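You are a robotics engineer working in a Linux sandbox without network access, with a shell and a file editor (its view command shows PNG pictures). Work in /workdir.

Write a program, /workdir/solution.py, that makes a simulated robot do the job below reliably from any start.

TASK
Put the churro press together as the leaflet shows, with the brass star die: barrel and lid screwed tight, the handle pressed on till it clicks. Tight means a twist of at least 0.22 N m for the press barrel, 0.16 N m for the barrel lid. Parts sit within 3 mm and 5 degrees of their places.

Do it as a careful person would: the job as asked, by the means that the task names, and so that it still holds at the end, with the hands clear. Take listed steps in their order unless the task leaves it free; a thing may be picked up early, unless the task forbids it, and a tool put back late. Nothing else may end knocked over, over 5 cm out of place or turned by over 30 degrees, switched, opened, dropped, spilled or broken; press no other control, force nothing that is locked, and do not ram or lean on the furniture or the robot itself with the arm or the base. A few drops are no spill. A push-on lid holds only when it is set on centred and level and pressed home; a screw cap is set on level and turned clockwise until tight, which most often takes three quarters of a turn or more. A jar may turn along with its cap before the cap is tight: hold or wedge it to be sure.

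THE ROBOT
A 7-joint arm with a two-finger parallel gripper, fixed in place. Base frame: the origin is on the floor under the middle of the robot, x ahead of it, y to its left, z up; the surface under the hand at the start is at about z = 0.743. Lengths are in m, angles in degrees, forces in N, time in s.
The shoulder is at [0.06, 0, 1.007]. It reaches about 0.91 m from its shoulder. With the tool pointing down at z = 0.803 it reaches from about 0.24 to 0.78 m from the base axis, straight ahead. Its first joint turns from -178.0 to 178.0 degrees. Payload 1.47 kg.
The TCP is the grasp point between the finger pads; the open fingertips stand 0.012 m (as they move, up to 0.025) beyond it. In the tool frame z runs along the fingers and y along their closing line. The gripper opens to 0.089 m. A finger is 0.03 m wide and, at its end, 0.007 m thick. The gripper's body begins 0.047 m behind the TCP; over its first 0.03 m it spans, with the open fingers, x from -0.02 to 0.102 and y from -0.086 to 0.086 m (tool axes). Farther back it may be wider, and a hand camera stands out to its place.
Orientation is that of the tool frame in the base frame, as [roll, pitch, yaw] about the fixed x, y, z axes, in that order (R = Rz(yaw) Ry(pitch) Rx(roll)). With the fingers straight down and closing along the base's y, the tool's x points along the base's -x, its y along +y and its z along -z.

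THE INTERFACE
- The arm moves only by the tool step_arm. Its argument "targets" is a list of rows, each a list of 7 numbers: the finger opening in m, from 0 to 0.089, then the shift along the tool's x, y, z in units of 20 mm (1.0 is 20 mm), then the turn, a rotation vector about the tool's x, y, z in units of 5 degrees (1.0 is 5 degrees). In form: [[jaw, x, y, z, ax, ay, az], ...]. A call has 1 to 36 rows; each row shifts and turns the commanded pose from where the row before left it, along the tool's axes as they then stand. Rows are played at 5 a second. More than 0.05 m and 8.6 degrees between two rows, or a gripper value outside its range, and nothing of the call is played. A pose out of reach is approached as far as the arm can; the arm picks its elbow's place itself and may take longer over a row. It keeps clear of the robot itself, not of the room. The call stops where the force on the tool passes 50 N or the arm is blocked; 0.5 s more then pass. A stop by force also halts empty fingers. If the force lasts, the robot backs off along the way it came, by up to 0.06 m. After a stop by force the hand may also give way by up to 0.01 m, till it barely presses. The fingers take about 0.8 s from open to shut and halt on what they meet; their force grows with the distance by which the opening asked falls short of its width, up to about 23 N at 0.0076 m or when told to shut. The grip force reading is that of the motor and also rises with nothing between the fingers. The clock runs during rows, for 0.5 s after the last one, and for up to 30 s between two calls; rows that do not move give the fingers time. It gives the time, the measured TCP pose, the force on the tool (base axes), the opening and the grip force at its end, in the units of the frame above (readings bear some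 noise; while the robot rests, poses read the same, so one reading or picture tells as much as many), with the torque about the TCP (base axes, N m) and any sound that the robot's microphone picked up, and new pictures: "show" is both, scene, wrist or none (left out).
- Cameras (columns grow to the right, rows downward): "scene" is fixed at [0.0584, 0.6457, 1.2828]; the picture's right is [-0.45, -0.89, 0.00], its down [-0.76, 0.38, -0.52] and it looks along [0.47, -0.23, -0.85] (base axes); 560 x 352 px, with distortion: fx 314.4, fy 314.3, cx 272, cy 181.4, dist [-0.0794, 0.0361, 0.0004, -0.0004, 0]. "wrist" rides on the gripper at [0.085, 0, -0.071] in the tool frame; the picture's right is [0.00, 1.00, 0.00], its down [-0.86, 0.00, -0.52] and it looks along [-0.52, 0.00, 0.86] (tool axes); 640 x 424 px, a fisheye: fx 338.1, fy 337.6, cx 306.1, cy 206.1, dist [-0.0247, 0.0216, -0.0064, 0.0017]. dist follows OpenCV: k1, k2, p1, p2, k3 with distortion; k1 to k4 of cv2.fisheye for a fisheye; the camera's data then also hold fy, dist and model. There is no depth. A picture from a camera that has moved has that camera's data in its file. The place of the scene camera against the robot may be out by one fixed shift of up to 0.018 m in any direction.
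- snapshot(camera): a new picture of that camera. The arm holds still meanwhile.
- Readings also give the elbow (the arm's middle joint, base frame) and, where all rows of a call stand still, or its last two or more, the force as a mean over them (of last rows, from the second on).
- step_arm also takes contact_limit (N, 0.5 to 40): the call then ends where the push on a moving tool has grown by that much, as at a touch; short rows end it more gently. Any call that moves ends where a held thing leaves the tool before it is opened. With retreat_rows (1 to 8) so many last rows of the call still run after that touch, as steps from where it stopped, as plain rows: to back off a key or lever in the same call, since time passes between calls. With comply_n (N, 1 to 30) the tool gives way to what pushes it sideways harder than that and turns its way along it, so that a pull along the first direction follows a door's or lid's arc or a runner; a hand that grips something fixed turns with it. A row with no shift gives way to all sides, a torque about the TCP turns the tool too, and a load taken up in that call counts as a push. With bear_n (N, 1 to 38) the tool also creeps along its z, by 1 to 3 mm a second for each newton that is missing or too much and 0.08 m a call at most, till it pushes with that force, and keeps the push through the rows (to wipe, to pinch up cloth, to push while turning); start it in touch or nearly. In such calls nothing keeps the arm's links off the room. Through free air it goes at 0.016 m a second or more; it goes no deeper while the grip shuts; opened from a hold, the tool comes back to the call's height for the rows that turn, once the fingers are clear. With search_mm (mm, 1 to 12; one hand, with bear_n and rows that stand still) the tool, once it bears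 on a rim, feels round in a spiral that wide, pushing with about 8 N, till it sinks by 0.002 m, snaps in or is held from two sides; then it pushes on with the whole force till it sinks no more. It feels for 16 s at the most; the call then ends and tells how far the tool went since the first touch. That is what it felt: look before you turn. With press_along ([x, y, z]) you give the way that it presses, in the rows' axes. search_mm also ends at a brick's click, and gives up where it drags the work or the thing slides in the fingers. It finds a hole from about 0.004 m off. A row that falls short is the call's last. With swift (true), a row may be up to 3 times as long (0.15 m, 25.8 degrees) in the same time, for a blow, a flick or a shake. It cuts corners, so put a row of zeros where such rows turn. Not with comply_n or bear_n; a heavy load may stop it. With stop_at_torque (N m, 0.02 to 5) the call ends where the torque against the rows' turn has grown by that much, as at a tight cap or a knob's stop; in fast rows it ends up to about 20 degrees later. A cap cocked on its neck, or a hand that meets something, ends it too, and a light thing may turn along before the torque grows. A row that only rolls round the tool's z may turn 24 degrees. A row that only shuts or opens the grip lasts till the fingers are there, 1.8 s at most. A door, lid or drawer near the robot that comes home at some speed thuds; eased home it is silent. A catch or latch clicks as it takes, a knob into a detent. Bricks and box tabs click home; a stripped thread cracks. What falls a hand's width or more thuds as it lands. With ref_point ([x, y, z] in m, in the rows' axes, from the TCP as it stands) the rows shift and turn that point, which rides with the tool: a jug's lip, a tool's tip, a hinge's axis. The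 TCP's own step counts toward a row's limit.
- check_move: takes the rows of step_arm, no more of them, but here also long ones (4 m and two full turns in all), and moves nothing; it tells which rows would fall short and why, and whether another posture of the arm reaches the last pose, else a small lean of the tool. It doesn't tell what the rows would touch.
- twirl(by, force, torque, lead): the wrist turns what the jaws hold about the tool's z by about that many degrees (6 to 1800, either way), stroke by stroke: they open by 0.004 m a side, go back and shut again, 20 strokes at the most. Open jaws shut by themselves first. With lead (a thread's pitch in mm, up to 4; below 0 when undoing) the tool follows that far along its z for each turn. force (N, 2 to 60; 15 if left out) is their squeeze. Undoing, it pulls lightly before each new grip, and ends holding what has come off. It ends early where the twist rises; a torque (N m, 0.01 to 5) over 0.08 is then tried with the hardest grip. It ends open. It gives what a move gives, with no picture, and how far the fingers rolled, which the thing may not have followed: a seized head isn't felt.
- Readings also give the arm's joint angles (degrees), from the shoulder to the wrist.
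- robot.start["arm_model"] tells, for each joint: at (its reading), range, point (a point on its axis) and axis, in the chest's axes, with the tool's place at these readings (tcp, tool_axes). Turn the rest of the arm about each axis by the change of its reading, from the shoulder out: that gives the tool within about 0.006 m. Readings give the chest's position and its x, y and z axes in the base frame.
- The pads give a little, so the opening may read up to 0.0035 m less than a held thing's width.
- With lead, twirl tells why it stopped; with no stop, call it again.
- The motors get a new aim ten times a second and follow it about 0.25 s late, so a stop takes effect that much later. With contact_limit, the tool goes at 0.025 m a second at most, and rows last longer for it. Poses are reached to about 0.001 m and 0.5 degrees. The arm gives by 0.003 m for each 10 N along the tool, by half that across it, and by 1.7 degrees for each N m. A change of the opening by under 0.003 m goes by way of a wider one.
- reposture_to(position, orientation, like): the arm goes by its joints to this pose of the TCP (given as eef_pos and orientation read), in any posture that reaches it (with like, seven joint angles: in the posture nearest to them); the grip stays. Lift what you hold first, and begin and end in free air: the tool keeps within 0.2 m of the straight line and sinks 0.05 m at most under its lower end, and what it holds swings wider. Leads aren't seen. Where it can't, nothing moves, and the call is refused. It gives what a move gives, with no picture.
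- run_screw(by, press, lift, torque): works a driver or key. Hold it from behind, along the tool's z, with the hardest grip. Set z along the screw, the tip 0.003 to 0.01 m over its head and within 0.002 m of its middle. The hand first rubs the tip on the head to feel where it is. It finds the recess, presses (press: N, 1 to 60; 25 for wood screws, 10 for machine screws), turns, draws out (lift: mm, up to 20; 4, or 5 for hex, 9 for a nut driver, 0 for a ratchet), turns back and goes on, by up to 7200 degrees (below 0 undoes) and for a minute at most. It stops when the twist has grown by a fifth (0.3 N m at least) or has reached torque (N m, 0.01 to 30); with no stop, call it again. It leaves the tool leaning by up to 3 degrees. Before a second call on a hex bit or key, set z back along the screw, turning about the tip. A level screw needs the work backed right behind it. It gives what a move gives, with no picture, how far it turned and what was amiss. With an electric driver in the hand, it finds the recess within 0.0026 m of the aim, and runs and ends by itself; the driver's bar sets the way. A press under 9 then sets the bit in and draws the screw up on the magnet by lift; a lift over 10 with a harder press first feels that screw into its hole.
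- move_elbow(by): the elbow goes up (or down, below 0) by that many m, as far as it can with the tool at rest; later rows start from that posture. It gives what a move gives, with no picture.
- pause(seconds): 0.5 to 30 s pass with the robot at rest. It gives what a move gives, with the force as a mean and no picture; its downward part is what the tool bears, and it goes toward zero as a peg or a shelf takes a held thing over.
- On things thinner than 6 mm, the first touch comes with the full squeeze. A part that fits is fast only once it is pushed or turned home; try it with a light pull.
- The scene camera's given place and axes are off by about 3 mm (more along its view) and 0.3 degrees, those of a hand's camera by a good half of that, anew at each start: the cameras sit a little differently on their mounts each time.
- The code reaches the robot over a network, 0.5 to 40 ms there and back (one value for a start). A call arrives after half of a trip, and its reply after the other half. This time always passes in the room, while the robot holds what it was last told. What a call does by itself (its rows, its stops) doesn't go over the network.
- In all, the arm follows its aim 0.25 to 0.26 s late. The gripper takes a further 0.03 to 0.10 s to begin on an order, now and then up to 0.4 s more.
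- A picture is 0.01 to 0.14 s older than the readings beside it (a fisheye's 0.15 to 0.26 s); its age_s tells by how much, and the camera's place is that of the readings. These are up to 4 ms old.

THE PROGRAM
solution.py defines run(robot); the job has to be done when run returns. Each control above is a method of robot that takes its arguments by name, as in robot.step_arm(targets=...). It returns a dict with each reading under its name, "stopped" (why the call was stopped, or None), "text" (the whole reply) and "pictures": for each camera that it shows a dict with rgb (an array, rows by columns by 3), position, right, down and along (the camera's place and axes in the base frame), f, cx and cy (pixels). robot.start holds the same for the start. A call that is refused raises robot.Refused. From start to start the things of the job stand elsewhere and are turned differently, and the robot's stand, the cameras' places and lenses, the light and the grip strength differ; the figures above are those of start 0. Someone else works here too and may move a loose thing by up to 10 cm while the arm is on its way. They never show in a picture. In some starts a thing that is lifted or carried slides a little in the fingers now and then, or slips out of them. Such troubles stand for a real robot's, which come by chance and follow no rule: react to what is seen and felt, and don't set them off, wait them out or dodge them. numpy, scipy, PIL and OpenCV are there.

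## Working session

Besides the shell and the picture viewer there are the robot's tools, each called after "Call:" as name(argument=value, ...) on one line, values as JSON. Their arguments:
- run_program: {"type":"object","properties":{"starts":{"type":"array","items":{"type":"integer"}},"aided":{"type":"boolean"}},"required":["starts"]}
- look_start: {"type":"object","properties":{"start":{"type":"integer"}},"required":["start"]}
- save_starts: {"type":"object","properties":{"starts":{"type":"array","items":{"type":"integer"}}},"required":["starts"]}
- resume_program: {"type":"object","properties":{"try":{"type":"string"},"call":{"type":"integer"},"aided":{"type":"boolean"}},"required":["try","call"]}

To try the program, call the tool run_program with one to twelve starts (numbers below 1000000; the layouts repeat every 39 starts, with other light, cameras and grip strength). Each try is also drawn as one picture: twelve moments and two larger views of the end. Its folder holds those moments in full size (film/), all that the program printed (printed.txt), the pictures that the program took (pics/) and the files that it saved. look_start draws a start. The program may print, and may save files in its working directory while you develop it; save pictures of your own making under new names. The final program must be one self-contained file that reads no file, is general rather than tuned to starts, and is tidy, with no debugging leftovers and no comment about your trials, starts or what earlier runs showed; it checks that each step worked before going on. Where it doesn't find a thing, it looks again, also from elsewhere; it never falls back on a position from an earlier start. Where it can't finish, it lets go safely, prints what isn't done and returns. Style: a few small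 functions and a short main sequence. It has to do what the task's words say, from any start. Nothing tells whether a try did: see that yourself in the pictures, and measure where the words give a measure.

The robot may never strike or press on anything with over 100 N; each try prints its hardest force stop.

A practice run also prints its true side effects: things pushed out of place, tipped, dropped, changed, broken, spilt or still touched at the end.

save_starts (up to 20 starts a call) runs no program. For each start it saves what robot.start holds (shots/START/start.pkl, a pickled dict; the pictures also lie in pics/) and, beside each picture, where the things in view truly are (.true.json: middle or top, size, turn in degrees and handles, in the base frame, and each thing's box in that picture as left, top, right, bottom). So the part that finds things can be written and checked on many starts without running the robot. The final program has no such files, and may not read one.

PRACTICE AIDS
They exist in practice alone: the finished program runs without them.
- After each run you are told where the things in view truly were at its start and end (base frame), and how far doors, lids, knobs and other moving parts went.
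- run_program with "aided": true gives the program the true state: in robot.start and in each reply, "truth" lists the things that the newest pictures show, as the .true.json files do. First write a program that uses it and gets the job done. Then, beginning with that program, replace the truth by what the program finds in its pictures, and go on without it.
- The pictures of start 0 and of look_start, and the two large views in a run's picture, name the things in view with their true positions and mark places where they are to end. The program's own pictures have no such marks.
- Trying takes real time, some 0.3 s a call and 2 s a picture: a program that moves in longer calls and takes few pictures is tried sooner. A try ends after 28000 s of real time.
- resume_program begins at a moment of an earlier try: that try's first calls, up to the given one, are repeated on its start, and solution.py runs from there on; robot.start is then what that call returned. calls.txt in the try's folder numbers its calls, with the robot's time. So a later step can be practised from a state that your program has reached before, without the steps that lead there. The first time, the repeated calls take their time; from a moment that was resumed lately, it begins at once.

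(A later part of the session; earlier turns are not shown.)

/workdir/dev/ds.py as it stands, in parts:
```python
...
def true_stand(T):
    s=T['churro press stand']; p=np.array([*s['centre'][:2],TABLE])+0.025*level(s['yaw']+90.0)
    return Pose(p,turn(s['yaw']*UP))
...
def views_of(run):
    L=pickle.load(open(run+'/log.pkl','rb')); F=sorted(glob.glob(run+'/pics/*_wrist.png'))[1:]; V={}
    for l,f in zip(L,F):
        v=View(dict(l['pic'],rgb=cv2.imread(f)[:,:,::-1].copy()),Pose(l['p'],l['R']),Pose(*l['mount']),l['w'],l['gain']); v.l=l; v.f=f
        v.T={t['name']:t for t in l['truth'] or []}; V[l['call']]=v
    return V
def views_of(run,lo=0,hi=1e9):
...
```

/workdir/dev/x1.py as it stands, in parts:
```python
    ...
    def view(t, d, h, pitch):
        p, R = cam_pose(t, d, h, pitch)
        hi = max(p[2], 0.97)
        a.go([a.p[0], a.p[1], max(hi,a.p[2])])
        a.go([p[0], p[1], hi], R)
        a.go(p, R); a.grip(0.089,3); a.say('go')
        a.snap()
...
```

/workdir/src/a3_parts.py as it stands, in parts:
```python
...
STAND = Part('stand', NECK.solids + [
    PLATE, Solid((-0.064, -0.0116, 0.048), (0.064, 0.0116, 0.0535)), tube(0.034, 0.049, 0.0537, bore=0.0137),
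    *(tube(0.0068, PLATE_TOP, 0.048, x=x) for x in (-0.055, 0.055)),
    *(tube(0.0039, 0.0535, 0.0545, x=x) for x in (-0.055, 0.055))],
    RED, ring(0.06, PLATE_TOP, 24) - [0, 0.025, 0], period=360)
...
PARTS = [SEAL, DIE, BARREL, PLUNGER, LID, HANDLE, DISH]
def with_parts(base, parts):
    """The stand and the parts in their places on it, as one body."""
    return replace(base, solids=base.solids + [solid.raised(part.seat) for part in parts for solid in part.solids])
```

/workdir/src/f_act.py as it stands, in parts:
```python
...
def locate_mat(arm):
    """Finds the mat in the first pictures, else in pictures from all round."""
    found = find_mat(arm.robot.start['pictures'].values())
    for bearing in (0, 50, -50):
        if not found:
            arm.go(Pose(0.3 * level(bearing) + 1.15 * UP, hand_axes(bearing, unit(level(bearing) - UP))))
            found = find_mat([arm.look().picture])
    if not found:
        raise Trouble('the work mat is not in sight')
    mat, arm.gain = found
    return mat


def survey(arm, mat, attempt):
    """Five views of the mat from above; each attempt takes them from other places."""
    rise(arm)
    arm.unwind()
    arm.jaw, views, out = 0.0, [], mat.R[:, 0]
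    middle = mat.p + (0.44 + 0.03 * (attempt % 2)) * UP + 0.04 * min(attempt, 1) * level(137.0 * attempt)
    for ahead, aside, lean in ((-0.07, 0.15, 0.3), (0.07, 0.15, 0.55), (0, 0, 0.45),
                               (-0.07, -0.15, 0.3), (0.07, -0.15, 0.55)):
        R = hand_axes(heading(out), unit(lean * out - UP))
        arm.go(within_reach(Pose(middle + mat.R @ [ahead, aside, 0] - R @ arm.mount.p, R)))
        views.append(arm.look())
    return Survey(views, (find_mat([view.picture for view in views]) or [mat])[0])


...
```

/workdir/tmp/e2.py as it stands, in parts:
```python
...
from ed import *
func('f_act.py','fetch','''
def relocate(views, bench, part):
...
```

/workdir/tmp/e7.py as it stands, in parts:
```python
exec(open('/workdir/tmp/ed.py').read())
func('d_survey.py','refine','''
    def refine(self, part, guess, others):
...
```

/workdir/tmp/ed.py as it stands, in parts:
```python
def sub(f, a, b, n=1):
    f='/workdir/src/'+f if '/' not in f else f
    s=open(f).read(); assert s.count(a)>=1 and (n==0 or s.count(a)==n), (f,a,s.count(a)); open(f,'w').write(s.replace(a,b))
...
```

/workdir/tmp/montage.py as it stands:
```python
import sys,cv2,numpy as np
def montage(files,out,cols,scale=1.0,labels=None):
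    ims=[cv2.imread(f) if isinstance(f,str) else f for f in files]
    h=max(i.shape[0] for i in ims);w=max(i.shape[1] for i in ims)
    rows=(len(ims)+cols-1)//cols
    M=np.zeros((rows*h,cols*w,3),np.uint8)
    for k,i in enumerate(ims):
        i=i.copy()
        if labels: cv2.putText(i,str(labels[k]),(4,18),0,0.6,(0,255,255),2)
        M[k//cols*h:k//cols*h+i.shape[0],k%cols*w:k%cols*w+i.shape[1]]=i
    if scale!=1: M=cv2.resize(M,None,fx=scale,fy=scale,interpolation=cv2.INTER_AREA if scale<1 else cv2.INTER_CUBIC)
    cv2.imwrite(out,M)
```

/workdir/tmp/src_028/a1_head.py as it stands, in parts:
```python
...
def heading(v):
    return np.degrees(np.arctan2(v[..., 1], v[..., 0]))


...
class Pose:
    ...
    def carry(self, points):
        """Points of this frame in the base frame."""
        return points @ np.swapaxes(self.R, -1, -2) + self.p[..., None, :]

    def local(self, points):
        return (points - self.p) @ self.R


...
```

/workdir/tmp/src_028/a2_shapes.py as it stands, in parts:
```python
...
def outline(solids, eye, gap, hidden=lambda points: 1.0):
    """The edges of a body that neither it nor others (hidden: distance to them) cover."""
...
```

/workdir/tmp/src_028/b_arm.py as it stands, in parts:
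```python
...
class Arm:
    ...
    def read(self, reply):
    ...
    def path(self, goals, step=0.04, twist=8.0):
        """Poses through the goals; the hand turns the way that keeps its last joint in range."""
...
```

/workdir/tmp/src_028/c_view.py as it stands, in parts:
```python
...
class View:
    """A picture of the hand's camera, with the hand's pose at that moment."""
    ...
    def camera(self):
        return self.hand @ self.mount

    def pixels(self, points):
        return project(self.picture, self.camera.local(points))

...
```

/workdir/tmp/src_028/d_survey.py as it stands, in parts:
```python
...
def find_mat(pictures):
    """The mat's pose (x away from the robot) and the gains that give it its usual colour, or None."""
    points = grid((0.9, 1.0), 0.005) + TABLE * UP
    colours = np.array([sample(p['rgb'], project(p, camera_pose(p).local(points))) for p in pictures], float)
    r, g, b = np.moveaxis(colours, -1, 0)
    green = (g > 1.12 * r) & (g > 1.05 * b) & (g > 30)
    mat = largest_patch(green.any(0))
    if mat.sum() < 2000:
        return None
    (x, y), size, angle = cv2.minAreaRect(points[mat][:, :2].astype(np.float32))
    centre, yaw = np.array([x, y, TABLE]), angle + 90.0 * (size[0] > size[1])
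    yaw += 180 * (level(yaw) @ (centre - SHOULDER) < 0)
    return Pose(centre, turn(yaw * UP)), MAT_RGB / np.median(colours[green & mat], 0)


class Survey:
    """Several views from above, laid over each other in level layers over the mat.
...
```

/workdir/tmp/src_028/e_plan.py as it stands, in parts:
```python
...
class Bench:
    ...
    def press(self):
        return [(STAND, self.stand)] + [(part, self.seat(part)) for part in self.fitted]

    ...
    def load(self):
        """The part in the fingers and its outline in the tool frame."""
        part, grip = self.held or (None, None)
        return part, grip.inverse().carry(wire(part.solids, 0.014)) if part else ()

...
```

```bash
cd /workdir && python - <<'E'
import pickle,numpy as np
o=pickle.load(open('/workdir/tmp/col.pkl','rb')); G=np.array([r['gain'][:3] for r in o.values()])
L=np.log(G); np.set_printoptions(precision=3,suppress=True,linewidth=200)
print('g/r of mat',np.sort(0.267+L[:,0]-L[:,1])); print('g/b',np.sort(0.16+L[:,2]-L[:,1])); print('greenness',np.sort(0.2137+(L[:,0]+L[:,2])/2-L[:,1])); print('bright',np.sort(1/G[:,1]))
E
ls shots | wc -l; ls shots | tr '\n' ' '
```

```text
g/r of mat [0.178 0.193 0.198 0.22  0.223 0.225 0.225 0.228 0.232 0.234 0.235 0.236 0.237 0.239 0.239 0.24  0.24  0.245 0.251 0.253 0.255 0.256 0.256 0.256 0.257 0.257 0.261 0.264 0.264 0.266 0.268 0.269 0.274
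 0.279 0.279 0.279 0.28  0.28  0.283 0.283 0.287 0.287 0.287 0.295 0.299 0.3   0.3   0.309 0.31  0.326 0.327 0.327 0.329 0.352 0.38 ]
g/b [0.069 0.07  0.097 0.099 0.101 0.105 0.105 0.106 0.118 0.118 0.123 0.124 0.126 0.127 0.132 0.135 0.138 0.144 0.146 0.152 0.152 0.152 0.156 0.158 0.158 0.158 0.159 0.161 0.162 0.162 0.164 0.166 0.167
 0.167 0.168 0.168 0.169 0.171 0.172 0.174 0.175 0.178 0.182 0.182 0.182 0.185 0.193 0.199 0.199 0.202 0.204 0.205 0.206 0.233 0.261]
greenness [0.183 0.187 0.191 0.191 0.193 0.193 0.193 0.194 0.194 0.195 0.198 0.199 0.199 0.199 0.201 0.201 0.202 0.203 0.203 0.203 0.206 0.206 0.206 0.208 0.208 0.209 0.209 0.21  0.211 0.211 0.212 0.212 0.212
 0.212 0.212 0.213 0.214 0.215 0.215 0.22  0.221 0.225 0.225 0.225 0.225 0.226 0.227 0.23  0.232 0.235 0.236 0.237 0.244 0.245 0.254]
bright [0.724 0.755 0.765 0.765 0.786 0.786 0.796 0.816 0.827 0.827 0.827 0.827 0.837 0.837 0.857 0.857 0.867 0.867 0.867 0.878 0.878 0.908 0.908 0.908 0.908 0.918 0.918 0.918 0.918 0.918 0.929 0.929 0.929
 0.939 0.939 0.949 0.949 0.959 0.959 0.959 0.959 0.959 0.969 0.98  0.99  0.99  1.    1.01  1.02  1.02  1.051 1.061 1.061 1.082 1.224]
39
0 1 10 11 12 13 14 15 16 17 18 19 2 20 21 22 23 24 25 26 27 28 29 3 30 31 32 33 34 35 36 37 38 4 5 6 7 8 9 
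```

```bash
cd /workdir && cat > tmp/c3.py <<'E'
exec(open('/workdir/dev/ds.py').read())
import sys
out={}
for d in sorted(glob.glob('/workdir/shots/*')):
    s=pickle.load(open(d+'/start.pkl','rb')); m=find_mat(s['pictures'].values()); out[d]=m and (*m[0].p[:2],heading(m[0].R[:,0]))
for run in sorted(glob.glob('/workdir/runs/02[569]*')):
    if not os.path.exists(run+'/log.pkl'): continue
    L=pickle.load(open(run+'/log.pkl','rb')); V=list(views_of(run,0,L[4]['call']).values()); m=find_mat([v.picture for v in V]); out[run]=m and (*m[0].p[:2],heading(m[0].R[:,0]))
pickle.dump(out,open('/workdir/tmp/mat_%s.pkl'%sys.argv[1],'wb'))
E
python tmp/c3.py old; cat > tmp/e3.py <<'E'
import sys; sys.path.insert(0,'/workdir/tmp')
from ed import *
sub('d_survey.py',"green = (g > 1.12 * r) & (g > 1.05 * b) & (g > 30)","green = (g * g > 1.25 * r * b) & (g > 1.06 * r) & (g > 0.98 * b) & (g > 25)")
sub('f_act.py','''    mat, arm.gain = found
    return mat
''','''    return found[0]
''')
sub('f_act.py','''    """Five views of the mat from above; each attempt takes them from other places."""''','''    """Five views of the mat from above, which also set the colours; each attempt takes them from other places."""''')
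sub('f_act.py','''    return Survey(views, (find_mat([view.picture for view in views]) or [mat])[0])
''','''    mat, arm.gain = find_mat([view.picture for view in views]) or (mat, arm.gain)
    return Survey([View(view.picture, view.hand, arm.mount, arm.width, arm.gain) for view in views], mat)
''')
E
python tmp/e3.py; python tmp/c3.py new; python - <<'E'
import pickle,numpy as np
a,b=(pickle.load(open('/workdir/tmp/mat_%s.pkl'%k,'rb')) for k in('old','new'))
for k in a:
    if not a[k] or not b[k]: print(k,a[k],b[k]); continue
    d=np.subtract(b[k],a[k])*[1e3,1e3,1]
    if abs(d).max()>3: print(k,np.round(a[k],3),np.round(b[k],3))
print(len(a))
E
```

```text
/workdir/shots/27 [ 0.315  0.507 45.   ] [ 0.314  0.504 45.   ]
/workdir/shots/4 [ 0.41  0.46 45.  ] [ 0.406  0.464 45.   ]
/workdir/runs/025_start23 [ 0.369  0.439 45.   ] [ 0.364  0.444 45.   ]
/workdir/runs/029_start40 [ 0.415  0.462 45.   ] [ 0.42   0.455 45.   ]
/workdir/runs/029_start51 [ 0.365  0.442 45.   ] [ 0.36   0.447 45.   ]
71
```

```bash
cd /workdir && for s in 40 41 44 47 52; do echo "== $s"; sed -n '/SABOTAGE dropped/,$p' runs/029_start$s/notes.txt | grep -E 'SABOT|TROUBLE|twin|plan |rescue|rest |refound handle|truth wooden|gripped|ELBOW|SHORT|STOP|press 0\.[012]|barred|held' | cut -c1-150 | head -${N:-48}; done
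```

```text
== 40
487 682s SABOTAGE dropped handle 0.075 66 True
487 682s TROUBLE let go
493 694s truth wooden handle [0.439, 0.197, 0.753] -> [0.256, 0.346, 0.751] tilt 180
505 705s refound handle 0.4935 [0.2563 0.3464 0.7621 t179.1 y-138.7] err(0.3 0.3 0.6) T t180 y41.0
528 765s twin handle 355.9 [0.2562 0.3459 0.7614 t179.3 y-138.9] err(0.1 -0.0 -0.1) T t180 y41.0
528 765s twin handle 140.3 [0.2501 0.3529 0.7526 t93.2 y-138.9] err(1.0 -1.1 1.0) T t180 y41.0
528 765s twin handle 113.2 [0.2561 0.3460 0.7429 t0.0 y-139.0] err(0.1 -0.0 2.4) T t180 y41.0
528 765s twin handle 155.7 [0.2620 0.3391 0.7516 t86.9 y-138.9] err(-0.9 1.0 1.2) T t180 y41.0
528 765s plan handle inf None
528 765s rescue handle 63.7 158
548 798s gripped 0.022 0.022 [30.0, 8.0, 22.0, 150.0, -86.0, 6.0, -85.0]
549 799s TROUBLE the handle has to be stood up first
549 799s rest handle 30.22 [0.5677 0.2781 0.7905 t90.0 y-60.0] err(306.5 -58.8 39.5) T t180 y41.0
551 808s ELBOW [149.1, -68.6, -127.2, 78.8, 13.2, 77.8, -116.4]
563 832s truth wooden handle [0.256, 0.346, 0.751] -> [0.563, 0.287, 0.791] tilt 90
575 842s refound handle 0.3577 [0.5693 0.2780 0.7911 t90.1 y-153.7] err(0.7 -0.1 0.1) T t90 y-59.0
597 890s twin handle 141.1 [0.5687 0.2781 0.7909 t90.1 y96.8] err(0.2 0.0 -0.2) T t90 y-59.0
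597 890s twin handle 57.1 [0.5718 0.2904 0.7908 t89.8 y-38.4] err(-0.3 -1.7 -0.1) T t90 y-59.0
597 890s twin handle 110.8 [0.5593 0.2937 0.7907 t89.9 y97.7] err(1.7 -2.3 -0.2) T t90 y-59.0
597 890s twin handle 26.73 [0.5566 0.2812 0.7907 t90.0 y48.7] err(2.4 -0.1 -0.3) T t90 y-59.0
597 890s plan handle 6 30
621 923s gripped 0.022 0.0219 [64.0, 53.0, -20.0, 84.0, -42.0, 75.0, 131.0]
624 927s STOP row 9: the held thing left the tool [0.555, 0.301, 0.939]
624 927s TROUBLE a move fell short: row 9: the held thing left the tool
630 939s truth wooden handle [0.563, 0.287, 0.791] -> [0.529, 0.366, 0.753] tilt 180
642 949s refound handle 0.6341 [0.5282 0.3662 0.7491 t1.9 y144.1] err(-0.6 0.5 6.6) T t180 y-35.0
665 1000s twin handle 124.5 [0.5289 0.3659 0.7457 t0.0 y144.4] err(-0.1 -0.1 3.2) T t180 y-35.0
665 1000s twin handle 186.6 [0.5237 0.3585 0.7555 t93.1 y144.3] err(0.8 1.0 1.9) T t180 y-35.0
665 1000s twin handle 377.2 [0.5290 0.3662 0.7640 t178.0 y144.4] err(-0.2 -0.1 0.5) T t180 y-35.0
665 1000s twin handle 186.5 [0.5343 0.3732 0.7545 t86.9 y144.3] err(-0.8 -1.3 2.1) T t180 y-35.0
665 1000s plan handle inf None
665 1000s rescue handle 38.7 150
687 1033s gripped 0.022 0.0219 [31.0, 49.0, -4.0, 78.0, 31.0, 71.0, 49.0]
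688 1034s TROUBLE the handle has to be stood up first
688 1034s rest handle 27.64 [0.5573 0.2928 0.7905 t90.0 y-60.0] err(33.5 -82.3 37.5) T t180 y-35.0
701 1058s truth wooden handle [0.529, 0.366, 0.753] -> [0.562, 0.283, 0.791] tilt 90
713 1068s refound handle 0.3183 [0.5569 0.2913 0.7912 t90.2 y52.7] err(0.4 -0.6 0.2) T t90 y-59.0
736 1119s twin handle 134 [0.5566 0.2914 0.7914 t90.0 y-141.3] err(0.2 -0.5 0.4) T t90 y-59.0
736 1119s twin handle 51.96 [0.5694 0.2888 0.7913 t90.0 y83.7] err(-1.3 -0.0 0.3) T t90 y-59.0
736 1119s twin handle 86.89 [0.5664 0.2759 0.7916 t89.9 y168.2] err(-1.2 1.8 0.6) T t90 y-59.0
736 1119s twin handle 37.13 [0.5543 0.2787 0.7911 t89.9 y71.2] err(1.0 1.5 0.1) T t90 y-59.0
736 1119s plan handle 5.2 23
753 1149s gripped 0.022 0.0219 [-14.0, 63.0, 32.0, 76.0, 32.0, 80.0, -128.0]
757 1156s STOP row 19: the held thing left the tool [0.509, 0.298, 1.009]
757 1156s TROUBLE a move fell short: row 19: the held thing left the tool
761 1161s truth wooden handle [0.562, 0.283, 0.791] -> [0.529, 0.186, 0.767] tilt 180
773 1171s refound handle 0.4074 [0.5285 0.1854 0.7766 t179.0 y-102.7] err(-0.3 -0.6 -0.9) T t180 y-103.0
795 1227s twin handle 327.6 [0.5285 0.1858 0.7782 t179.2 y-103.4] err(-0.4 -0.2 0.7) T t180 y-103.0
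== 41
471 663s SABOTAGE dropped handle 0.095 66 True
471 663s TROUBLE let go
478 675s truth wooden handle [0.499, -0.149, 0.753] -> [0.502, -0.142, 0.754] tilt 90
490 685s refound handle 0.5079 [0.5017 -0.1383 0.7512 t3.1 y109.6] err(-0.4 3.1 7.6) T t90 y-70.0
513 740s twin handle 162 [0.5027 -0.1410 0.7441 t0.0 y110.1] err(0.7 1.0 0.6) T t90 y-70.0
513 740s twin handle 200.8 [0.4946 -0.1441 0.7529 t86.0 y110.1] err(2.4 1.5 -0.3) T t90 y-70.0
513 740s twin handle 122.1 [0.5026 -0.1411 0.7624 t178.0 y110.0] err(0.9 1.1 -2.1) T t90 y-70.0
513 740s twin handle 212.8 [0.5116 -0.1379 0.7542 t93.1 y110.0] err(-0.2 0.5 -0.4) T t90 y-70.0
513 740s plan handle inf None
513 740s rescue handle 35.8 90
532 776s gripped 0.022 0.0208 [-7.0, 15.0, -8.0, 138.0, -70.0, 22.0, -58.0]
533 778s TROUBLE the handle has to be stood up first
533 778s rest handle 28.98 [0.5417 -0.1625 0.7905 t90.0 y0.0] err(29.2 -20.5 36.5) T t90 y-70.0
545 802s truth wooden handle [0.502, -0.142, 0.754] -> [0.531, -0.163, 0.791] tilt 90
557 812s refound handle 0.325 [0.5408 -0.1632 0.7918 t90.4 y137.8] err(-0.7 -0.0 0.7) T t90 y0.0
579 861s twin handle 157.9 [0.5412 -0.1625 0.7907 t89.9 y-66.4] err(-0.3 0.6 -0.3) T t90 y0.0
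579 861s twin handle 80.15 [0.5318 -0.1536 0.7909 t89.8 y150.9] err(1.3 -1.1 -0.1) T t90 y0.0
579 861s twin handle 123.3 [0.5231 -0.1626 0.7907 t90.1 y-67.0] err(2.6 0.5 -0.4) T t90 y0.0
579 861s twin handle 73.52 [0.5328 -0.1719 0.7910 t90.1 y153.5] err(1.2 1.6 -0.0) T t90 y0.0
579 861s plan handle 19.5 68
594 890s gripped 0.022 0.0221 [3.0, 13.0, -20.0, 138.0, 53.0, 13.0, 114.0]
601 906s held handle 0.5164 [0.5612 0.0464 0.9781 t0.7 y-87.5] err(0.1 -1.6 0.6) T t1 y93.0 (-0.9 -0.1 -1.4)
601 906s TROUBLE the press is not where it was
601 906s rest handle 28.59 [0.4771 -0.1545 0.7905 t90.0 y60.0] err(-89.2 -211.6 -197.5) T t1 y93.0
613 931s truth wooden handle [0.561, 0.048, 0.988] -> [0.473, -0.162, 0.791] tilt 90
625 941s refound handle 0.2813 [0.4730 -0.1734 0.7923 t89.9 y-158.7] err(0.1 -0.9 1.3) T t90 y-91.0
647 993s twin handle 154.4 [0.4733 -0.1730 0.7907 t90.3 y157.1] err(-0.0 -0.5 -0.3) T t90 y-91.0
647 993s twin handle 89.86 [0.4822 -0.1636 0.7912 t90.0 y-56.3] err(-1.2 -1.9 0.2) T t90 y-91.0
647 993s twin handle 86.46 [0.4728 -0.1547 0.7905 t89.7 y154.4] err(0.0 -3.2 -0.4) T t90 y-91.0
647 993s twin handle 89.22 [0.4640 -0.1643 0.7911 t90.0 y-74.8] err(1.5 -1.9 0.1) T t90 y-91.0
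647 993s plan handle 6.6 38
669 1024s gripped 0.022 0.0219 [22.0, 19.0, -22.0, 135.0, -67.0, 52.0, 145.0]
675 1034s held handle 0.3892 [0.5607 0.0478 0.9772 t3.0 y-86.6] err(-0.5 0.3 -1.3) T t1 y93.0 (1.3 -0.2 1.2)
687 1048s truth wooden handle [0.561, 0.048, 0.989] -> [0.561, 0.049, 0.948] tilt 0
702 1075s plan drip dish 4.1 15
719 1094s gripped 0.058 0.0577 [19.0, 6.0, -58.0, 152.0, 41.0, 31.0, 54.0]
725 1102s held drip dish 0.6136 [0.4836 0.0454 0.7851 t0.6 y2.5] err(0.7 0.5 -0.4) T t0 y-110.0 (-0.8 0.1 -0.2)
758 1162s ELBOW [89.1, -15.2, -93.5, 155.6, 53.2, 18.3, 120.4]
768 1179s ELBOW [-63.9, -34.4, 82.1, 145.0, 30.5, 35.0, 175.1]
== 44
479 671s SABOTAGE dropped handle 0.055 66 True
479 671s TROUBLE let go
485 683s truth wooden handle [0.506, 0.427, 0.753] -> [0.402, 0.223, 0.754] tilt 90
497 693s refound handle 0.3881 [0.4030 0.2235 0.7436 t2.1 y171.8] err(0.7 0.2 0.1) T t90 y172.0
519 749s twin handle 145.5 [0.4027 0.2242 0.7448 t0.0 y171.9] err(0.7 1.2 1.3) T t90 y172.0
519 749s twin handle 165.8 [0.4013 0.2150 0.7541 t91.6 y172.0] err(0.7 2.4 -0.2) T t90 y172.0
519 749s twin handle 131.4 [0.4028 0.2246 0.7630 t177.1 y172.0] err(0.9 1.1 -1.5) T t90 y172.0
519 749s twin handle 231.6 [0.4039 0.2331 0.7536 t87.8 y172.0] err(0.5 -0.3 0.0) T t90 y172.0
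519 749s plan handle inf None
519 749s rescue handle 36.1 90
543 783s gripped 0.022 0.021 [45.0, 8.0, -8.0, 148.0, -84.0, 22.0, -56.0]
544 784s TROUBLE the handle has to be stood up first
544 784s rest handle 27.74 [0.4120 0.3073 0.7905 t90.0 y30.0] err(0.9 79.1 36.5) T t90 y172.0
556 809s truth wooden handle [0.402, 0.223, 0.754] -> [0.403, 0.301, 0.791] tilt 90
568 819s refound handle 0.3075 [0.4117 0.2969 0.7911 t90.0 y53.3] err(-0.0 1.7 0.1) T t90 y-121.0
589 862s twin handle 60.03 [0.4117 0.2970 0.7906 t90.1 y12.4] err(-0.2 1.6 -0.5) T t90 y-121.0
589 862s twin handle 117.4 [0.3992 0.2942 0.7903 t90.1 y-99.6] err(1.6 2.2 -0.7) T t90 y-121.0
589 862s twin handle 75.11 [0.3962 0.3067 0.7905 t89.9 y8.8] err(2.1 0.1 -0.5) T t90 y-121.0
589 862s twin handle 133.6 [0.4086 0.3099 0.7904 t90.0 y-63.3] err(0.2 -0.1 -0.6) T t90 y-121.0
589 862s plan handle 21.3 68
604 888s gripped 0.022 0.022 [31.0, 7.0, 14.0, 148.0, 44.0, 6.0, 122.0]
611 902s held handle 0.5107 [0.3880 0.5065 0.9798 t0.2 y123.4] err(1.0 -1.4 0.3) T t0 y-56.0 (-0.3 0.1 -2.3)
611 902s TROUBLE the press is not where it was
611 902s rest handle 28.48 [0.2293 0.4017 0.7905 t90.0 y180.0] err(-168.2 -106.3 -199.5) T t0 y-56.0
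623 929s truth wooden handle [0.387, 0.508, 0.99] -> [0.219, 0.401, 0.791] tilt 90
635 939s refound handle 0.2772 [0.2302 0.4008 0.7919 t89.8 y111.7] err(0.7 -0.2 0.9) T t90 y180.0
656 987s twin handle 124.9 [0.2297 0.4018 0.7914 t90.5 y53.9] err(0.2 0.6 0.3) T t90 y180.0
656 987s twin handle 56.41 [0.2201 0.3921 0.7911 t89.4 y67.3] err(1.4 1.6 0.2) T t90 y180.0
656 987s twin handle 103.2 [0.2114 0.4014 0.7912 t89.6 y48.1] err(2.9 0.5 0.3) T t90 y180.0
656 987s twin handle 47.79 [0.2206 0.4105 0.7912 t90.8 y59.7] err(1.4 -1.0 0.0) T t90 y180.0
656 987s plan handle 6.6 38
678 1016s gripped 0.022 0.022 [66.0, 18.0, 27.0, 136.0, -76.0, 65.0, -30.0]
684 1026s held handle 0.5998 [0.3877 0.5071 0.9798 t2.2 y124.3] err(0.4 -0.6 1.3) T t1 y-56.0 (-0.1 -0.0 -1.1)
700 1045s truth wooden handle [0.387, 0.508, 0.989] -> [0.386, 0.508, 0.948] tilt 0
716 1072s plan drip dish 2.3 15
740 1094s gripped 0.058 0.0572 [35.0, 40.0, 4.0, 94.0, -22.0, 52.0, -62.0]
746 1102s held drip dish 0.5725 [0.3236 0.4642 0.7849 t0.5 y93.1] err(1.6 -0.8 -0.6) T t0 y-3.0 (-1.5 -0.1 0.7)
== 47
543 719s SABOTAGE dropped handle 0.055 66 True
543 719s TROUBLE let go
544 722s SHORT 0.01044 1.241 [60.0, 65.4, 5.8, 50.2, -22.4, 129.3, 73.7] model roll 71.15 stretch 7.536e-08
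549 730s truth wooden handle [0.164, 0.422, 0.753] -> [0.334, 0.308, 0.753] tilt 0
561 741s refound handle 0.47 [0.3339 0.3078 0.7434 t1.4 y-175.9] err(-0.0 -0.4 0.9) T t0 y4.0
583 793s twin handle 202.6 [0.3338 0.3077 0.7428 t0.0 y-176.3] err(-0.2 -0.3 0.3) T t0 y4.0
583 793s twin handle 132.8 [0.3344 0.2992 0.7520 t84.3 y-176.1] err(-0.3 1.7 0.0) T t0 y4.0
583 793s twin handle 155.1 [0.3338 0.3079 0.7618 t178.8 y-176.7] err(-0.4 -0.2 -1.7) T t0 y4.0
583 793s twin handle 133.2 [0.3332 0.3174 0.7539 t96.7 y-176.2] err(-0.1 -1.0 -0.3) T t0 y4.0
583 793s plan handle 0.3 0
600 818s gripped 0.022 0.0221 [41.0, 11.0, 7.0, 141.0, -4.0, 28.0, 48.0]
603 822s STOP row 10: the held thing left the tool [0.334, 0.309, 0.925]
603 822s TROUBLE a move fell short: row 10: the held thing left the tool
609 831s truth wooden handle [0.334, 0.308, 0.753] -> [0.331, 0.352, 0.754] tilt 90
621 842s refound handle 0.4668 [0.3312 0.3526 0.7449 t1.0 y-176.5] err(0.0 0.6 1.4) T t90 y3.0
643 891s twin handle 128.9 [0.3312 0.3531 0.7454 t0.0 y-177.0] err(0.2 1.1 1.9) T t90 y3.0
643 891s twin handle 170.8 [0.3318 0.3440 0.7541 t88.8 y-176.8] err(0.2 2.5 0.3) T t90 y3.0
643 891s twin handle 103.4 [0.3310 0.3529 0.7633 t178.6 y-176.8] err(0.2 1.0 -1.2) T t90 y3.0
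643 891s twin handle 200 [0.3307 0.3622 0.7542 t90.2 y-176.8] err(0.3 -0.2 0.1) T t90 y3.0
643 891s plan handle inf None
643 891s rescue handle 34.3 90
658 920s gripped 0.022 0.0207 [50.0, 13.0, 9.0, 142.0, -78.0, 27.0, -54.0]
659 921s TROUBLE the handle has to be stood up first
659 921s rest handle 27.2 [0.2972 0.3814 0.7905 t90.0 y60.0] err(-39.0 20.3 36.5) T t90 y3.0
671 946s truth wooden handle [0.331, 0.352, 0.754] -> [0.293, 0.373, 0.791] tilt 90
683 957s refound handle 0.2995 [0.2978 0.3816 0.7914 t90.2 y-114.0] err(-0.4 -0.5 0.3) T t90 y60.0
705 1011s twin handle 128 [0.2978 0.3816 0.7908 t89.5 y105.4] err(-0.5 -0.5 -0.1) T t90 y60.0
705 1011s twin handle 31.55 [0.2851 0.3780 0.7909 t89.7 y121.3] err(1.2 -0.2 -0.1) T t90 y60.0
705 1011s twin handle 91.39 [0.2884 0.3659 0.7909 t90.5 y107.8] err(0.9 1.9 -0.2) T t90 y60.0
705 1011s twin handle 34.66 [0.3009 0.3688 0.7911 t90.3 y125.5] err(-1.2 1.1 -0.0) T t90 y60.0
705 1011s plan handle 25.1 68
723 1040s gripped 0.022 0.0221 [53.0, 3.0, 7.0, 155.0, 8.0, -1.0, -8.0]
729 1050s held handle 0.5846 [0.4364 0.5174 0.9793 t0.3 y-48.7] err(-1.7 1.5 0.8) T t0 y132.0 (-0.8 -0.2 1.3)
734 1064s searched handle 0.0006821 (-0.8 1.2 0.9) row 3: it sank and bears again, or is held from two sides
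742 1074s truth wooden handle [0.438, 0.516, 0.989] -> [0.437, 0.516, 0.948] tilt 0
757 1104s plan drip dish 2.3 15
775 1124s gripped 0.058 0.0573 [48.0, 30.0, -11.0, 115.0, 35.0, 32.0, 94.0]
781 1129s held drip dish 0.5434 [0.3785 0.4640 0.7858 t0.5 y41.1] err(-0.6 -0.1 0.3) T t0 y-140.0 (-0.7 -0.2 -0.2)
== 52
606 808s SABOTAGE dropped handle 0.095 66 True
606 808s TROUBLE let go
612 819s truth wooden handle [0.501, 0.513, 0.753] -> [0.304, 0.386, 0.753] tilt 180
624 829s refound handle 0.6015 [0.3044 0.3858 0.7659 t177.3 y-123.1] err(0.4 0.3 2.4) T t180 y-123.0
646 876s twin handle 353.8 [0.3045 0.3856 0.7641 t179.6 y-123.5] err(0.5 -0.4 0.6) T t180 y-123.0
646 876s twin handle 153.3 [0.2970 0.3906 0.7545 t88.2 y-123.4] err(1.7 -1.2 1.8) T t180 y-123.0
646 876s twin handle 132.1 [0.3045 0.3856 0.7457 t0.0 y-123.5] err(0.5 -0.4 3.2) T t180 y-123.0
646 876s twin handle 170.4 [0.3122 0.3806 0.7551 t91.7 y-123.4] err(-0.6 0.4 1.7) T t180 y-123.0
646 876s plan handle inf None
646 876s rescue handle 40 158
665 900s gripped 0.022 0.022 [59.0, 30.0, -2.0, 108.0, 2.0, 64.0, 0.0]
666 902s TROUBLE the handle has to be stood up first
666 902s rest handle 27.44 [0.2951 0.4219 0.7905 t90.0 y180.0] err(-19.4 35.9 37.5) T t180 y-123.0
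678 925s truth wooden handle [0.304, 0.386, 0.753] -> [0.287, 0.421, 0.791] tilt 90
690 935s refound handle 0.3055 [0.2783 0.4253 0.7911 t89.7 y-25.8] err(0.6 -0.7 0.1) T t90 y150.0
713 989s twin handle 163.3 [0.2783 0.4262 0.7913 t90.0 y61.7] err(0.4 -0.2 0.3) T t90 y150.0
713 989s twin handle 94.65 [0.2907 0.4293 0.7911 t90.1 y73.5] err(-1.5 -0.8 0.1) T t90 y150.0
713 989s twin handle 111.6 [0.2940 0.4169 0.7912 t90.0 y41.4] err(-2.0 1.2 0.2) T t90 y150.0
713 989s twin handle 95.57 [0.2818 0.4134 0.7911 t89.9 y82.3] err(-0.1 1.6 0.1) T t90 y150.0
713 989s plan handle 5.7 30
730 1018s gripped 0.022 0.0222 [15.0, 38.0, 25.0, 111.0, 43.0, 68.0, -140.0]
737 1031s held handle 0.3827 [0.4208 0.5676 0.9779 t2.7 y117.5] err(0.6 -0.0 -0.6) T t0 y118.0 (0.7 -0.1 0.4)
747 1042s SHORT 0.009127 0.4592 [45.3, 30.7, 3.8, 83.1, 33.8, 58.0, 95.3] model roll 94.2 stretch 0
749 1045s SHORT 0.01012 0.7776 [44.0, 28.7, 3.3, 82.7, 33.1, 61.5, 95.7] model roll 94.79 stretch 0
755 1051s truth wooden handle [0.42, 0.568, 0.989] -> [0.421, 0.568, 0.948] tilt 0
770 1076s plan drip dish 2.3 15
791 1097s gripped 0.058 0.0579 [36.0, 31.0, -1.0, 108.0, 12.0, 53.0, 32.0]
798 1113s held drip dish 0.5258 [0.3527 0.5338 0.7848 t0.3 y-92.8] err(0.8 0.8 0.3) T t0 y180.0 (-0.4 0.4 -0.5)
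```

```bash
cd /workdir && grep -n -E 'star die|TROUBLE|barred|reached|gripped|STOP|searched' runs/029_start45/notes.txt | sed -n '1,48p' | cut -c1-190; echo; grep -n -B12 -A12 'did not come up' runs/029_start112/notes.txt | cut -c1-190
```

```text
4:16 17s found star die 0.3454 [0.2244 0.5920 0.7511 t68.1 y128.9] err(2.7 1.2 0.0) T t66 y-171.0
12:32 45s TROUBLE the stand is not where it was
15:51 71s refound star die 0.4037 [0.2235 0.5928 0.7501 t67.0 y129.0] err(2.0 2.0 -0.7) T t66 y-171.0
23:85 128s reached (-0.0 -0.3 0.2)
24:86 129s gripped 0.048 0.0478 [61.0, 50.0, -17.0, 69.0, 15.0, 63.0, 119.0]
29:135 183s reached (-0.1 -0.1 0.3)
30:136 185s gripped 0.059 0.0587 [42.0, 31.0, -10.0, 110.0, 7.0, 39.0, 53.0]
37:179 236s located star die 0.4223 [0.2215 0.5902 0.7509 t65.5 y129.0] err(0.2 -0.6 0.5) T t66 y-171.0
38:179 236s plan star die 19.7 60
39:185 246s located star die 0.4358 [0.2215 0.5902 0.7509 t65.4 y129.0] err(0.2 -0.5 0.6) T t66 y-171.0
40:194 256s reached (0.1 -0.4 9.7)
41:207 269s located star die 0.5172 [0.2214 0.5912 0.7513 t64.8 y129.0] err(0.0 0.2 1.1) T t66 y-171.0
42:207 269s plan star die 20.8 38
43:213 283s located star die 0.2998 [0.2214 0.5911 0.7512 t65.0 y129.0] err(-0.0 0.2 1.0) T t66 y-171.0
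44:220 290s reached (0.7 -0.2 30.4)
45:233 303s located star die 0.5098 [0.2210 0.5909 0.7519 t65.3 y129.0] err(-0.2 0.2 1.6) T t66 y-171.0
46:233 303s plan star die 21.4 60
47:239 313s located star die 0.4887 [0.2212 0.5905 0.7522 t66.6 y129.0] err(-0.0 -0.1 1.5) T t66 y-171.0
48:242 317s reached (0.4 1.6 23.1)
49:255 331s located star die 0.4445 [0.2217 0.5902 0.7516 t66.9 y129.0] err(0.3 -0.5 0.9) T t66 y-171.0
50:255 331s plan star die 30.2 30
51:255 331s rescue star die 36.7 82
53:261 343s located star die 0.2238 [0.2217 0.5901 0.7516 t67.0 y129.0] err(0.3 -0.6 0.9) T t66 y-171.0
54:263 347s reached (-0.5 -0.4 14.3)
55:265 349s TROUBLE the star die could not be picked up
56:271 360s truth star die [0.212, 0.602, 0.757] -> [0.218, 0.599, 0.757] tilt 66
58:283 370s refound star die 0.406 [0.2275 0.5901 0.7507 t65.6 y129.5] err(-0.5 1.6 0.3) T t66 y-167.0
64:299 401s located star die 0.5137 [0.2281 0.5888 0.7509 t65.0 y129.6] err(0.1 0.3 0.6) T t66 y-167.0
65:299 401s plan star die 26.8 68
66:305 411s located star die 0.5326 [0.2281 0.5886 0.7510 t65.2 y129.5] err(0.1 0.1 0.7) T t66 y-167.0
67:319 424s reached (-0.3 0.0 0.0)
68:320 426s gripped 0.046 0.0453 [84.0, 34.0, -8.0, 110.0, -18.0, 20.0, -31.0]
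69:326 433s held star die 0.6429 [0.4907 0.5121 0.8379 t1.2 y147.9] err(-0.1 -0.0 -1.1) T t1 y-176.0 (-0.0 0.1 1.3)
71:332 440s lowered star die 0.01895 (-0.6 0.2 -0.5) row 6: contact
72:333 451s searched star die 0.01431 (-1.9 -0.7 0.4) row 3: it sank and bears again, or is held from two sides
73:334 452s lowered star die 0.01427 (0.0 -0.3 0.4) row 2: contact
74:340 457s held star die 0.6787 [0.4910 0.5108 0.8387 t1.0 y148.0] err(1.2 -1.4 0.7) T t9 y-176.0 (0.1 0.1 0.9)
76:346 464s lowered star die 0.02049 (-0.2 -1.7 -2.6) row 5: contact
77:347 469s searched star die 0.015 (1.0 -1.1 1.3) row 3: it sank and bears again, or is held from two sides
78:348 470s lowered star die 0.0148 (0.1 0.4 0.7) row 3: contact
79:353 474s held star die 0.646 [0.4922 0.5109 0.8394 t0.2 y147.8] err(1.2 -1.1 0.4) T t7 y-176.0 (-0.0 0.1 -0.0)
81:358 480s lowered star die 0.01962 (1.7 -1.2 -2.4) row 6: contact
82:359 487s searched star die 0.0141 (0.8 0.0 1.0) row 3: it sank and bears again, or is held from two sides
83:360 488s lowered star die 0.014 (0.0 -0.1 0.9) row 2: contact
84:365 491s held star die 0.6632 [0.4920 0.5094 0.8391 t0.5 y148.0] err(1.1 -1.7 0.1) T t8 y-176.0 (0.1 -0.0 0.1)
86:374 500s lowered star die 0.02149 (0.9 -0.4 -1.5) row 4: contact
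87:375 503s searched star die 0.01512 (-0.1 -0.2 0.5) row 3: it sank and bears again, or is held from two sides
88:376 504s lowered star die 0.01492 (0.1 -0.5 0.2) row 3: contact

23-100 134s held seal 0.6325 [0.4240 0.4981 0.8413 t3.1 y47.3] err(-0.1 0.1 0.3) T t4 y-35.0 (0.4 1.3 -2.0)
24-100 134s press 0.4814 [0.4209 0.4969 0.7430 t0.0 y167.6] err(0.1 -0.7) y168.0
25-109 143s lowered seal 0.003578 (-0.4 0.7 0.4) row 7: contact
26-117 150s truth barrel seal [0.424, 0.498, 0.843] -> [0.422, 0.497, 0.799] tilt 0
27-122 157s press 0.5757 [0.4209 0.4971 0.7430 t0.0 y167.6] err(0.1 -0.4) y168.0
28-122 157s inspect seal 0.569 [0.4216 0.4965 0.7956 t0.0 y47.6] err(-0.4 -0.5 -1.4) T t0 y-35.0
29-137 175s located star die 0.6979 [0.3778 0.2465 0.7415 t8.6 y45.6] err(0.2 -0.3 -0.7) T t10 y-100.0
30-137 175s plan star die 1 8
31-143 181s located star die 0.7083 [0.3779 0.2464 0.7415 t8.6 y45.7] err(0.3 -0.3 -0.7) T t10 y-100.0
32-160 196s reached (1.1 -0.5 0.5)
33-161 197s gripped 0.046 0.0459 [47.0, 6.0, -9.0, 145.0, -0.0, 28.0, -17.0]
34-162 199s STOP row 4: the held thing left the tool [0.374, 0.244, 0.816]
35:162 199s TROUBLE the star die did not come up with the hand
36-180 220s stand 0.5575 [0.4207 0.4971 0.7430 t0.0 y167.6] err(-0.1 -0.5) y168.0
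37-180 220s refound barrel 0.6199 [0.3809 0.4058 0.7432 t0.3 y45.5] err(0.1 -0.1 0.2) T t0 y170.0
38-180 220s refound plunger 0.6471 [0.2945 0.3249 0.7421 t5.0 y45.6] err(-0.5 -0.2 -0.1) T t5 y109.0
39-180 220s refound lid 0.6908 [0.6880 0.3539 0.7428 t2.2 y45.5] err(0.3 -0.5 0.3) T t0 y-39.0
40-180 220s refound handle 0.449 [0.5905 0.2588 0.7431 t4.3 y124.9] err(0.1 -0.9 0.6) T t0 y124.0
41-180 220s refound drip dish 0.6046 [0.5253 0.3763 0.7426 t1.7 y45.5] err(-0.5 0.1 0.1) T t0 y30.0
42-180 220s refound star die 0.5734 [0.3754 0.2457 0.7431 t7.0 y44.9] err(-0.5 -0.0 2.0) T t9 y-100.0
43-196 254s located star die 0.6915 [0.3767 0.2458 0.7419 t8.1 y45.2] err(-0.1 0.3 0.7) T t9 y-100.0
44-196 254s plan star die 1.1 8
45-202 259s located star die 0.6945 [0.3768 0.2457 0.7418 t8.3 y45.3] err(-0.0 0.3 0.6) T t9 y-100.0
46-219 274s reached (-0.3 0.0 0.3)
47-220 276s gripped 0.046 0.0456 [39.0, 5.0, -2.0, 147.0, 12.0, 26.0, -150.0]
```

```bash
cd /workdir && grep -n -B7 -A4 'fell short: None' runs/029_start40/notes.txt | cut -c1-190; grep -E '^ *59[4-8]' runs/029_start51/calls.txt | cut -c1-300; cat > tmp/z14.py <<'E'
exec(open('/workdir/dev/ds.py').read())
ims=[]
for run,c,fitted in (('029_start41',601,5),('029_start44',611,5),('029_start47',729,5)):
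    v=list(views_of(run,c-3,c).values())[-1]; st=true_stand(v.T); press=with_parts(STAND,PARTS[:fitted])
    im=v.picture['rgb'][:,:,::-1].copy(); P,_=outline(press.solids,st.local(v.camera.p),0.004)
    for q in v.pixels(st.carry(P)): cv2.circle(im,(int(q[0]*16),int(q[1]*16)),12,(255,255,0),-1,cv2.LINE_AA,4)
    ims.append(im)
ims.append(ims[0]*0)
cv2.imwrite('/workdir/tmp/a.png',np.vstack([np.hstack(ims[:2]),np.hstack(ims[2:])]))
E
python tmp/z14.py; grep -E '^(601|611) .* press ' runs/029_start4[14]/notes.txt
```

```text
207-1028 1577s pushed -0.01556 (-1.0 -0.1 0.1) None [34.5, 45.6, 7.9, 82.5, 16.3, 76.8, -24.2]
208-1035 1586s truth drip dish [0.418, 0.423, 0.763] -> [0.383, 0.37, 0.763] tilt 0
209-1040 1590s press 0.5129 [0.3763 0.3554 0.7430 t0.0 y147.1] err(0.9 0.4) y147.0
210-1040 1590s inspect drip dish 0.4876 [0.3837 0.3698 0.7544 t0.0 y147.1] err(0.7 -0.2 -0.1) T t0 y-44.0
211-1041 1597s push 8.645 38 (1.7 -16.1 -0.6)
212-1063 1623s pushed 0.002818 (1.8 1.5 0.3) None [54.1, 56.1, -1.0, 63.5, -5.2, 97.8, -83.9]
213-1067 1630s SHORT 0.03196 41.64 [56.3, 84.8, -1.7, -3.6, -1.9, 134.3, -74.8] model roll -39.8 stretch 0
214:1067 1630s TROUBLE a move fell short: None
215-1069 1635s SHORT 0.008143 0 [56.8, 77.9, -1.9, -4.2, -1.9, 141.7, -74.8] model roll -73.2 stretch 3.113e-08
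216-1070 1636s SHORT 0.1316 0.6859 [56.8, 75.4, -1.9, -3.1, -1.9, 143.7, -74.9] model roll -73.69 stretch 1.883e-05
217-1071 1636s SHORT 0.1988 97.11 [56.9, 75.3, -1.8, -3.1, -1.8, 143.7, -73.7] model roll 27.63 stretch 0
218:1071 1636s TROUBLE a move fell short: None
219-1073 1639s SHORT 0.01423 0.1 [57.4, 59.2, -1.9, 24.4, -1.6, 132.1, -73.3] model roll -72.78 stretch 0.03082
220-1079 1649s truth drip dish [0.383, 0.37, 0.763] -> [0.375, 0.354, 0.763] tilt 0
221-1091 1659s stand 0.2991 [0.3757 0.3554 0.7430 t0.0 y147.3] err(0.3 0.4) y147.0
222-1102 1682s press 0.3833 [0.3759 0.3551 0.7430 t0.0 y147.2] err(0.5 0.1) y147.0
594 767.9 s step_arm
595 769.6 s step_arm
596 770.5 s check_move
597 776.3 s step_arm
598 776.5 s check_move
runs/029_start41/notes.txt:601 906s press 0 [0.5608 0.0486 0.7430 t0.0 y-87.4] err(-0.2 -0.3) y-88.0
runs/029_start41/notes.txt:601 906s TROUBLE the press is not where it was
runs/029_start44/notes.txt:611 902s press 0 [0.3870 0.5078 0.7430 t0.0 y-56.9] err(0.0 0.2) y-57.0
runs/029_start44/notes.txt:611 902s TROUBLE the press is not where it was
```

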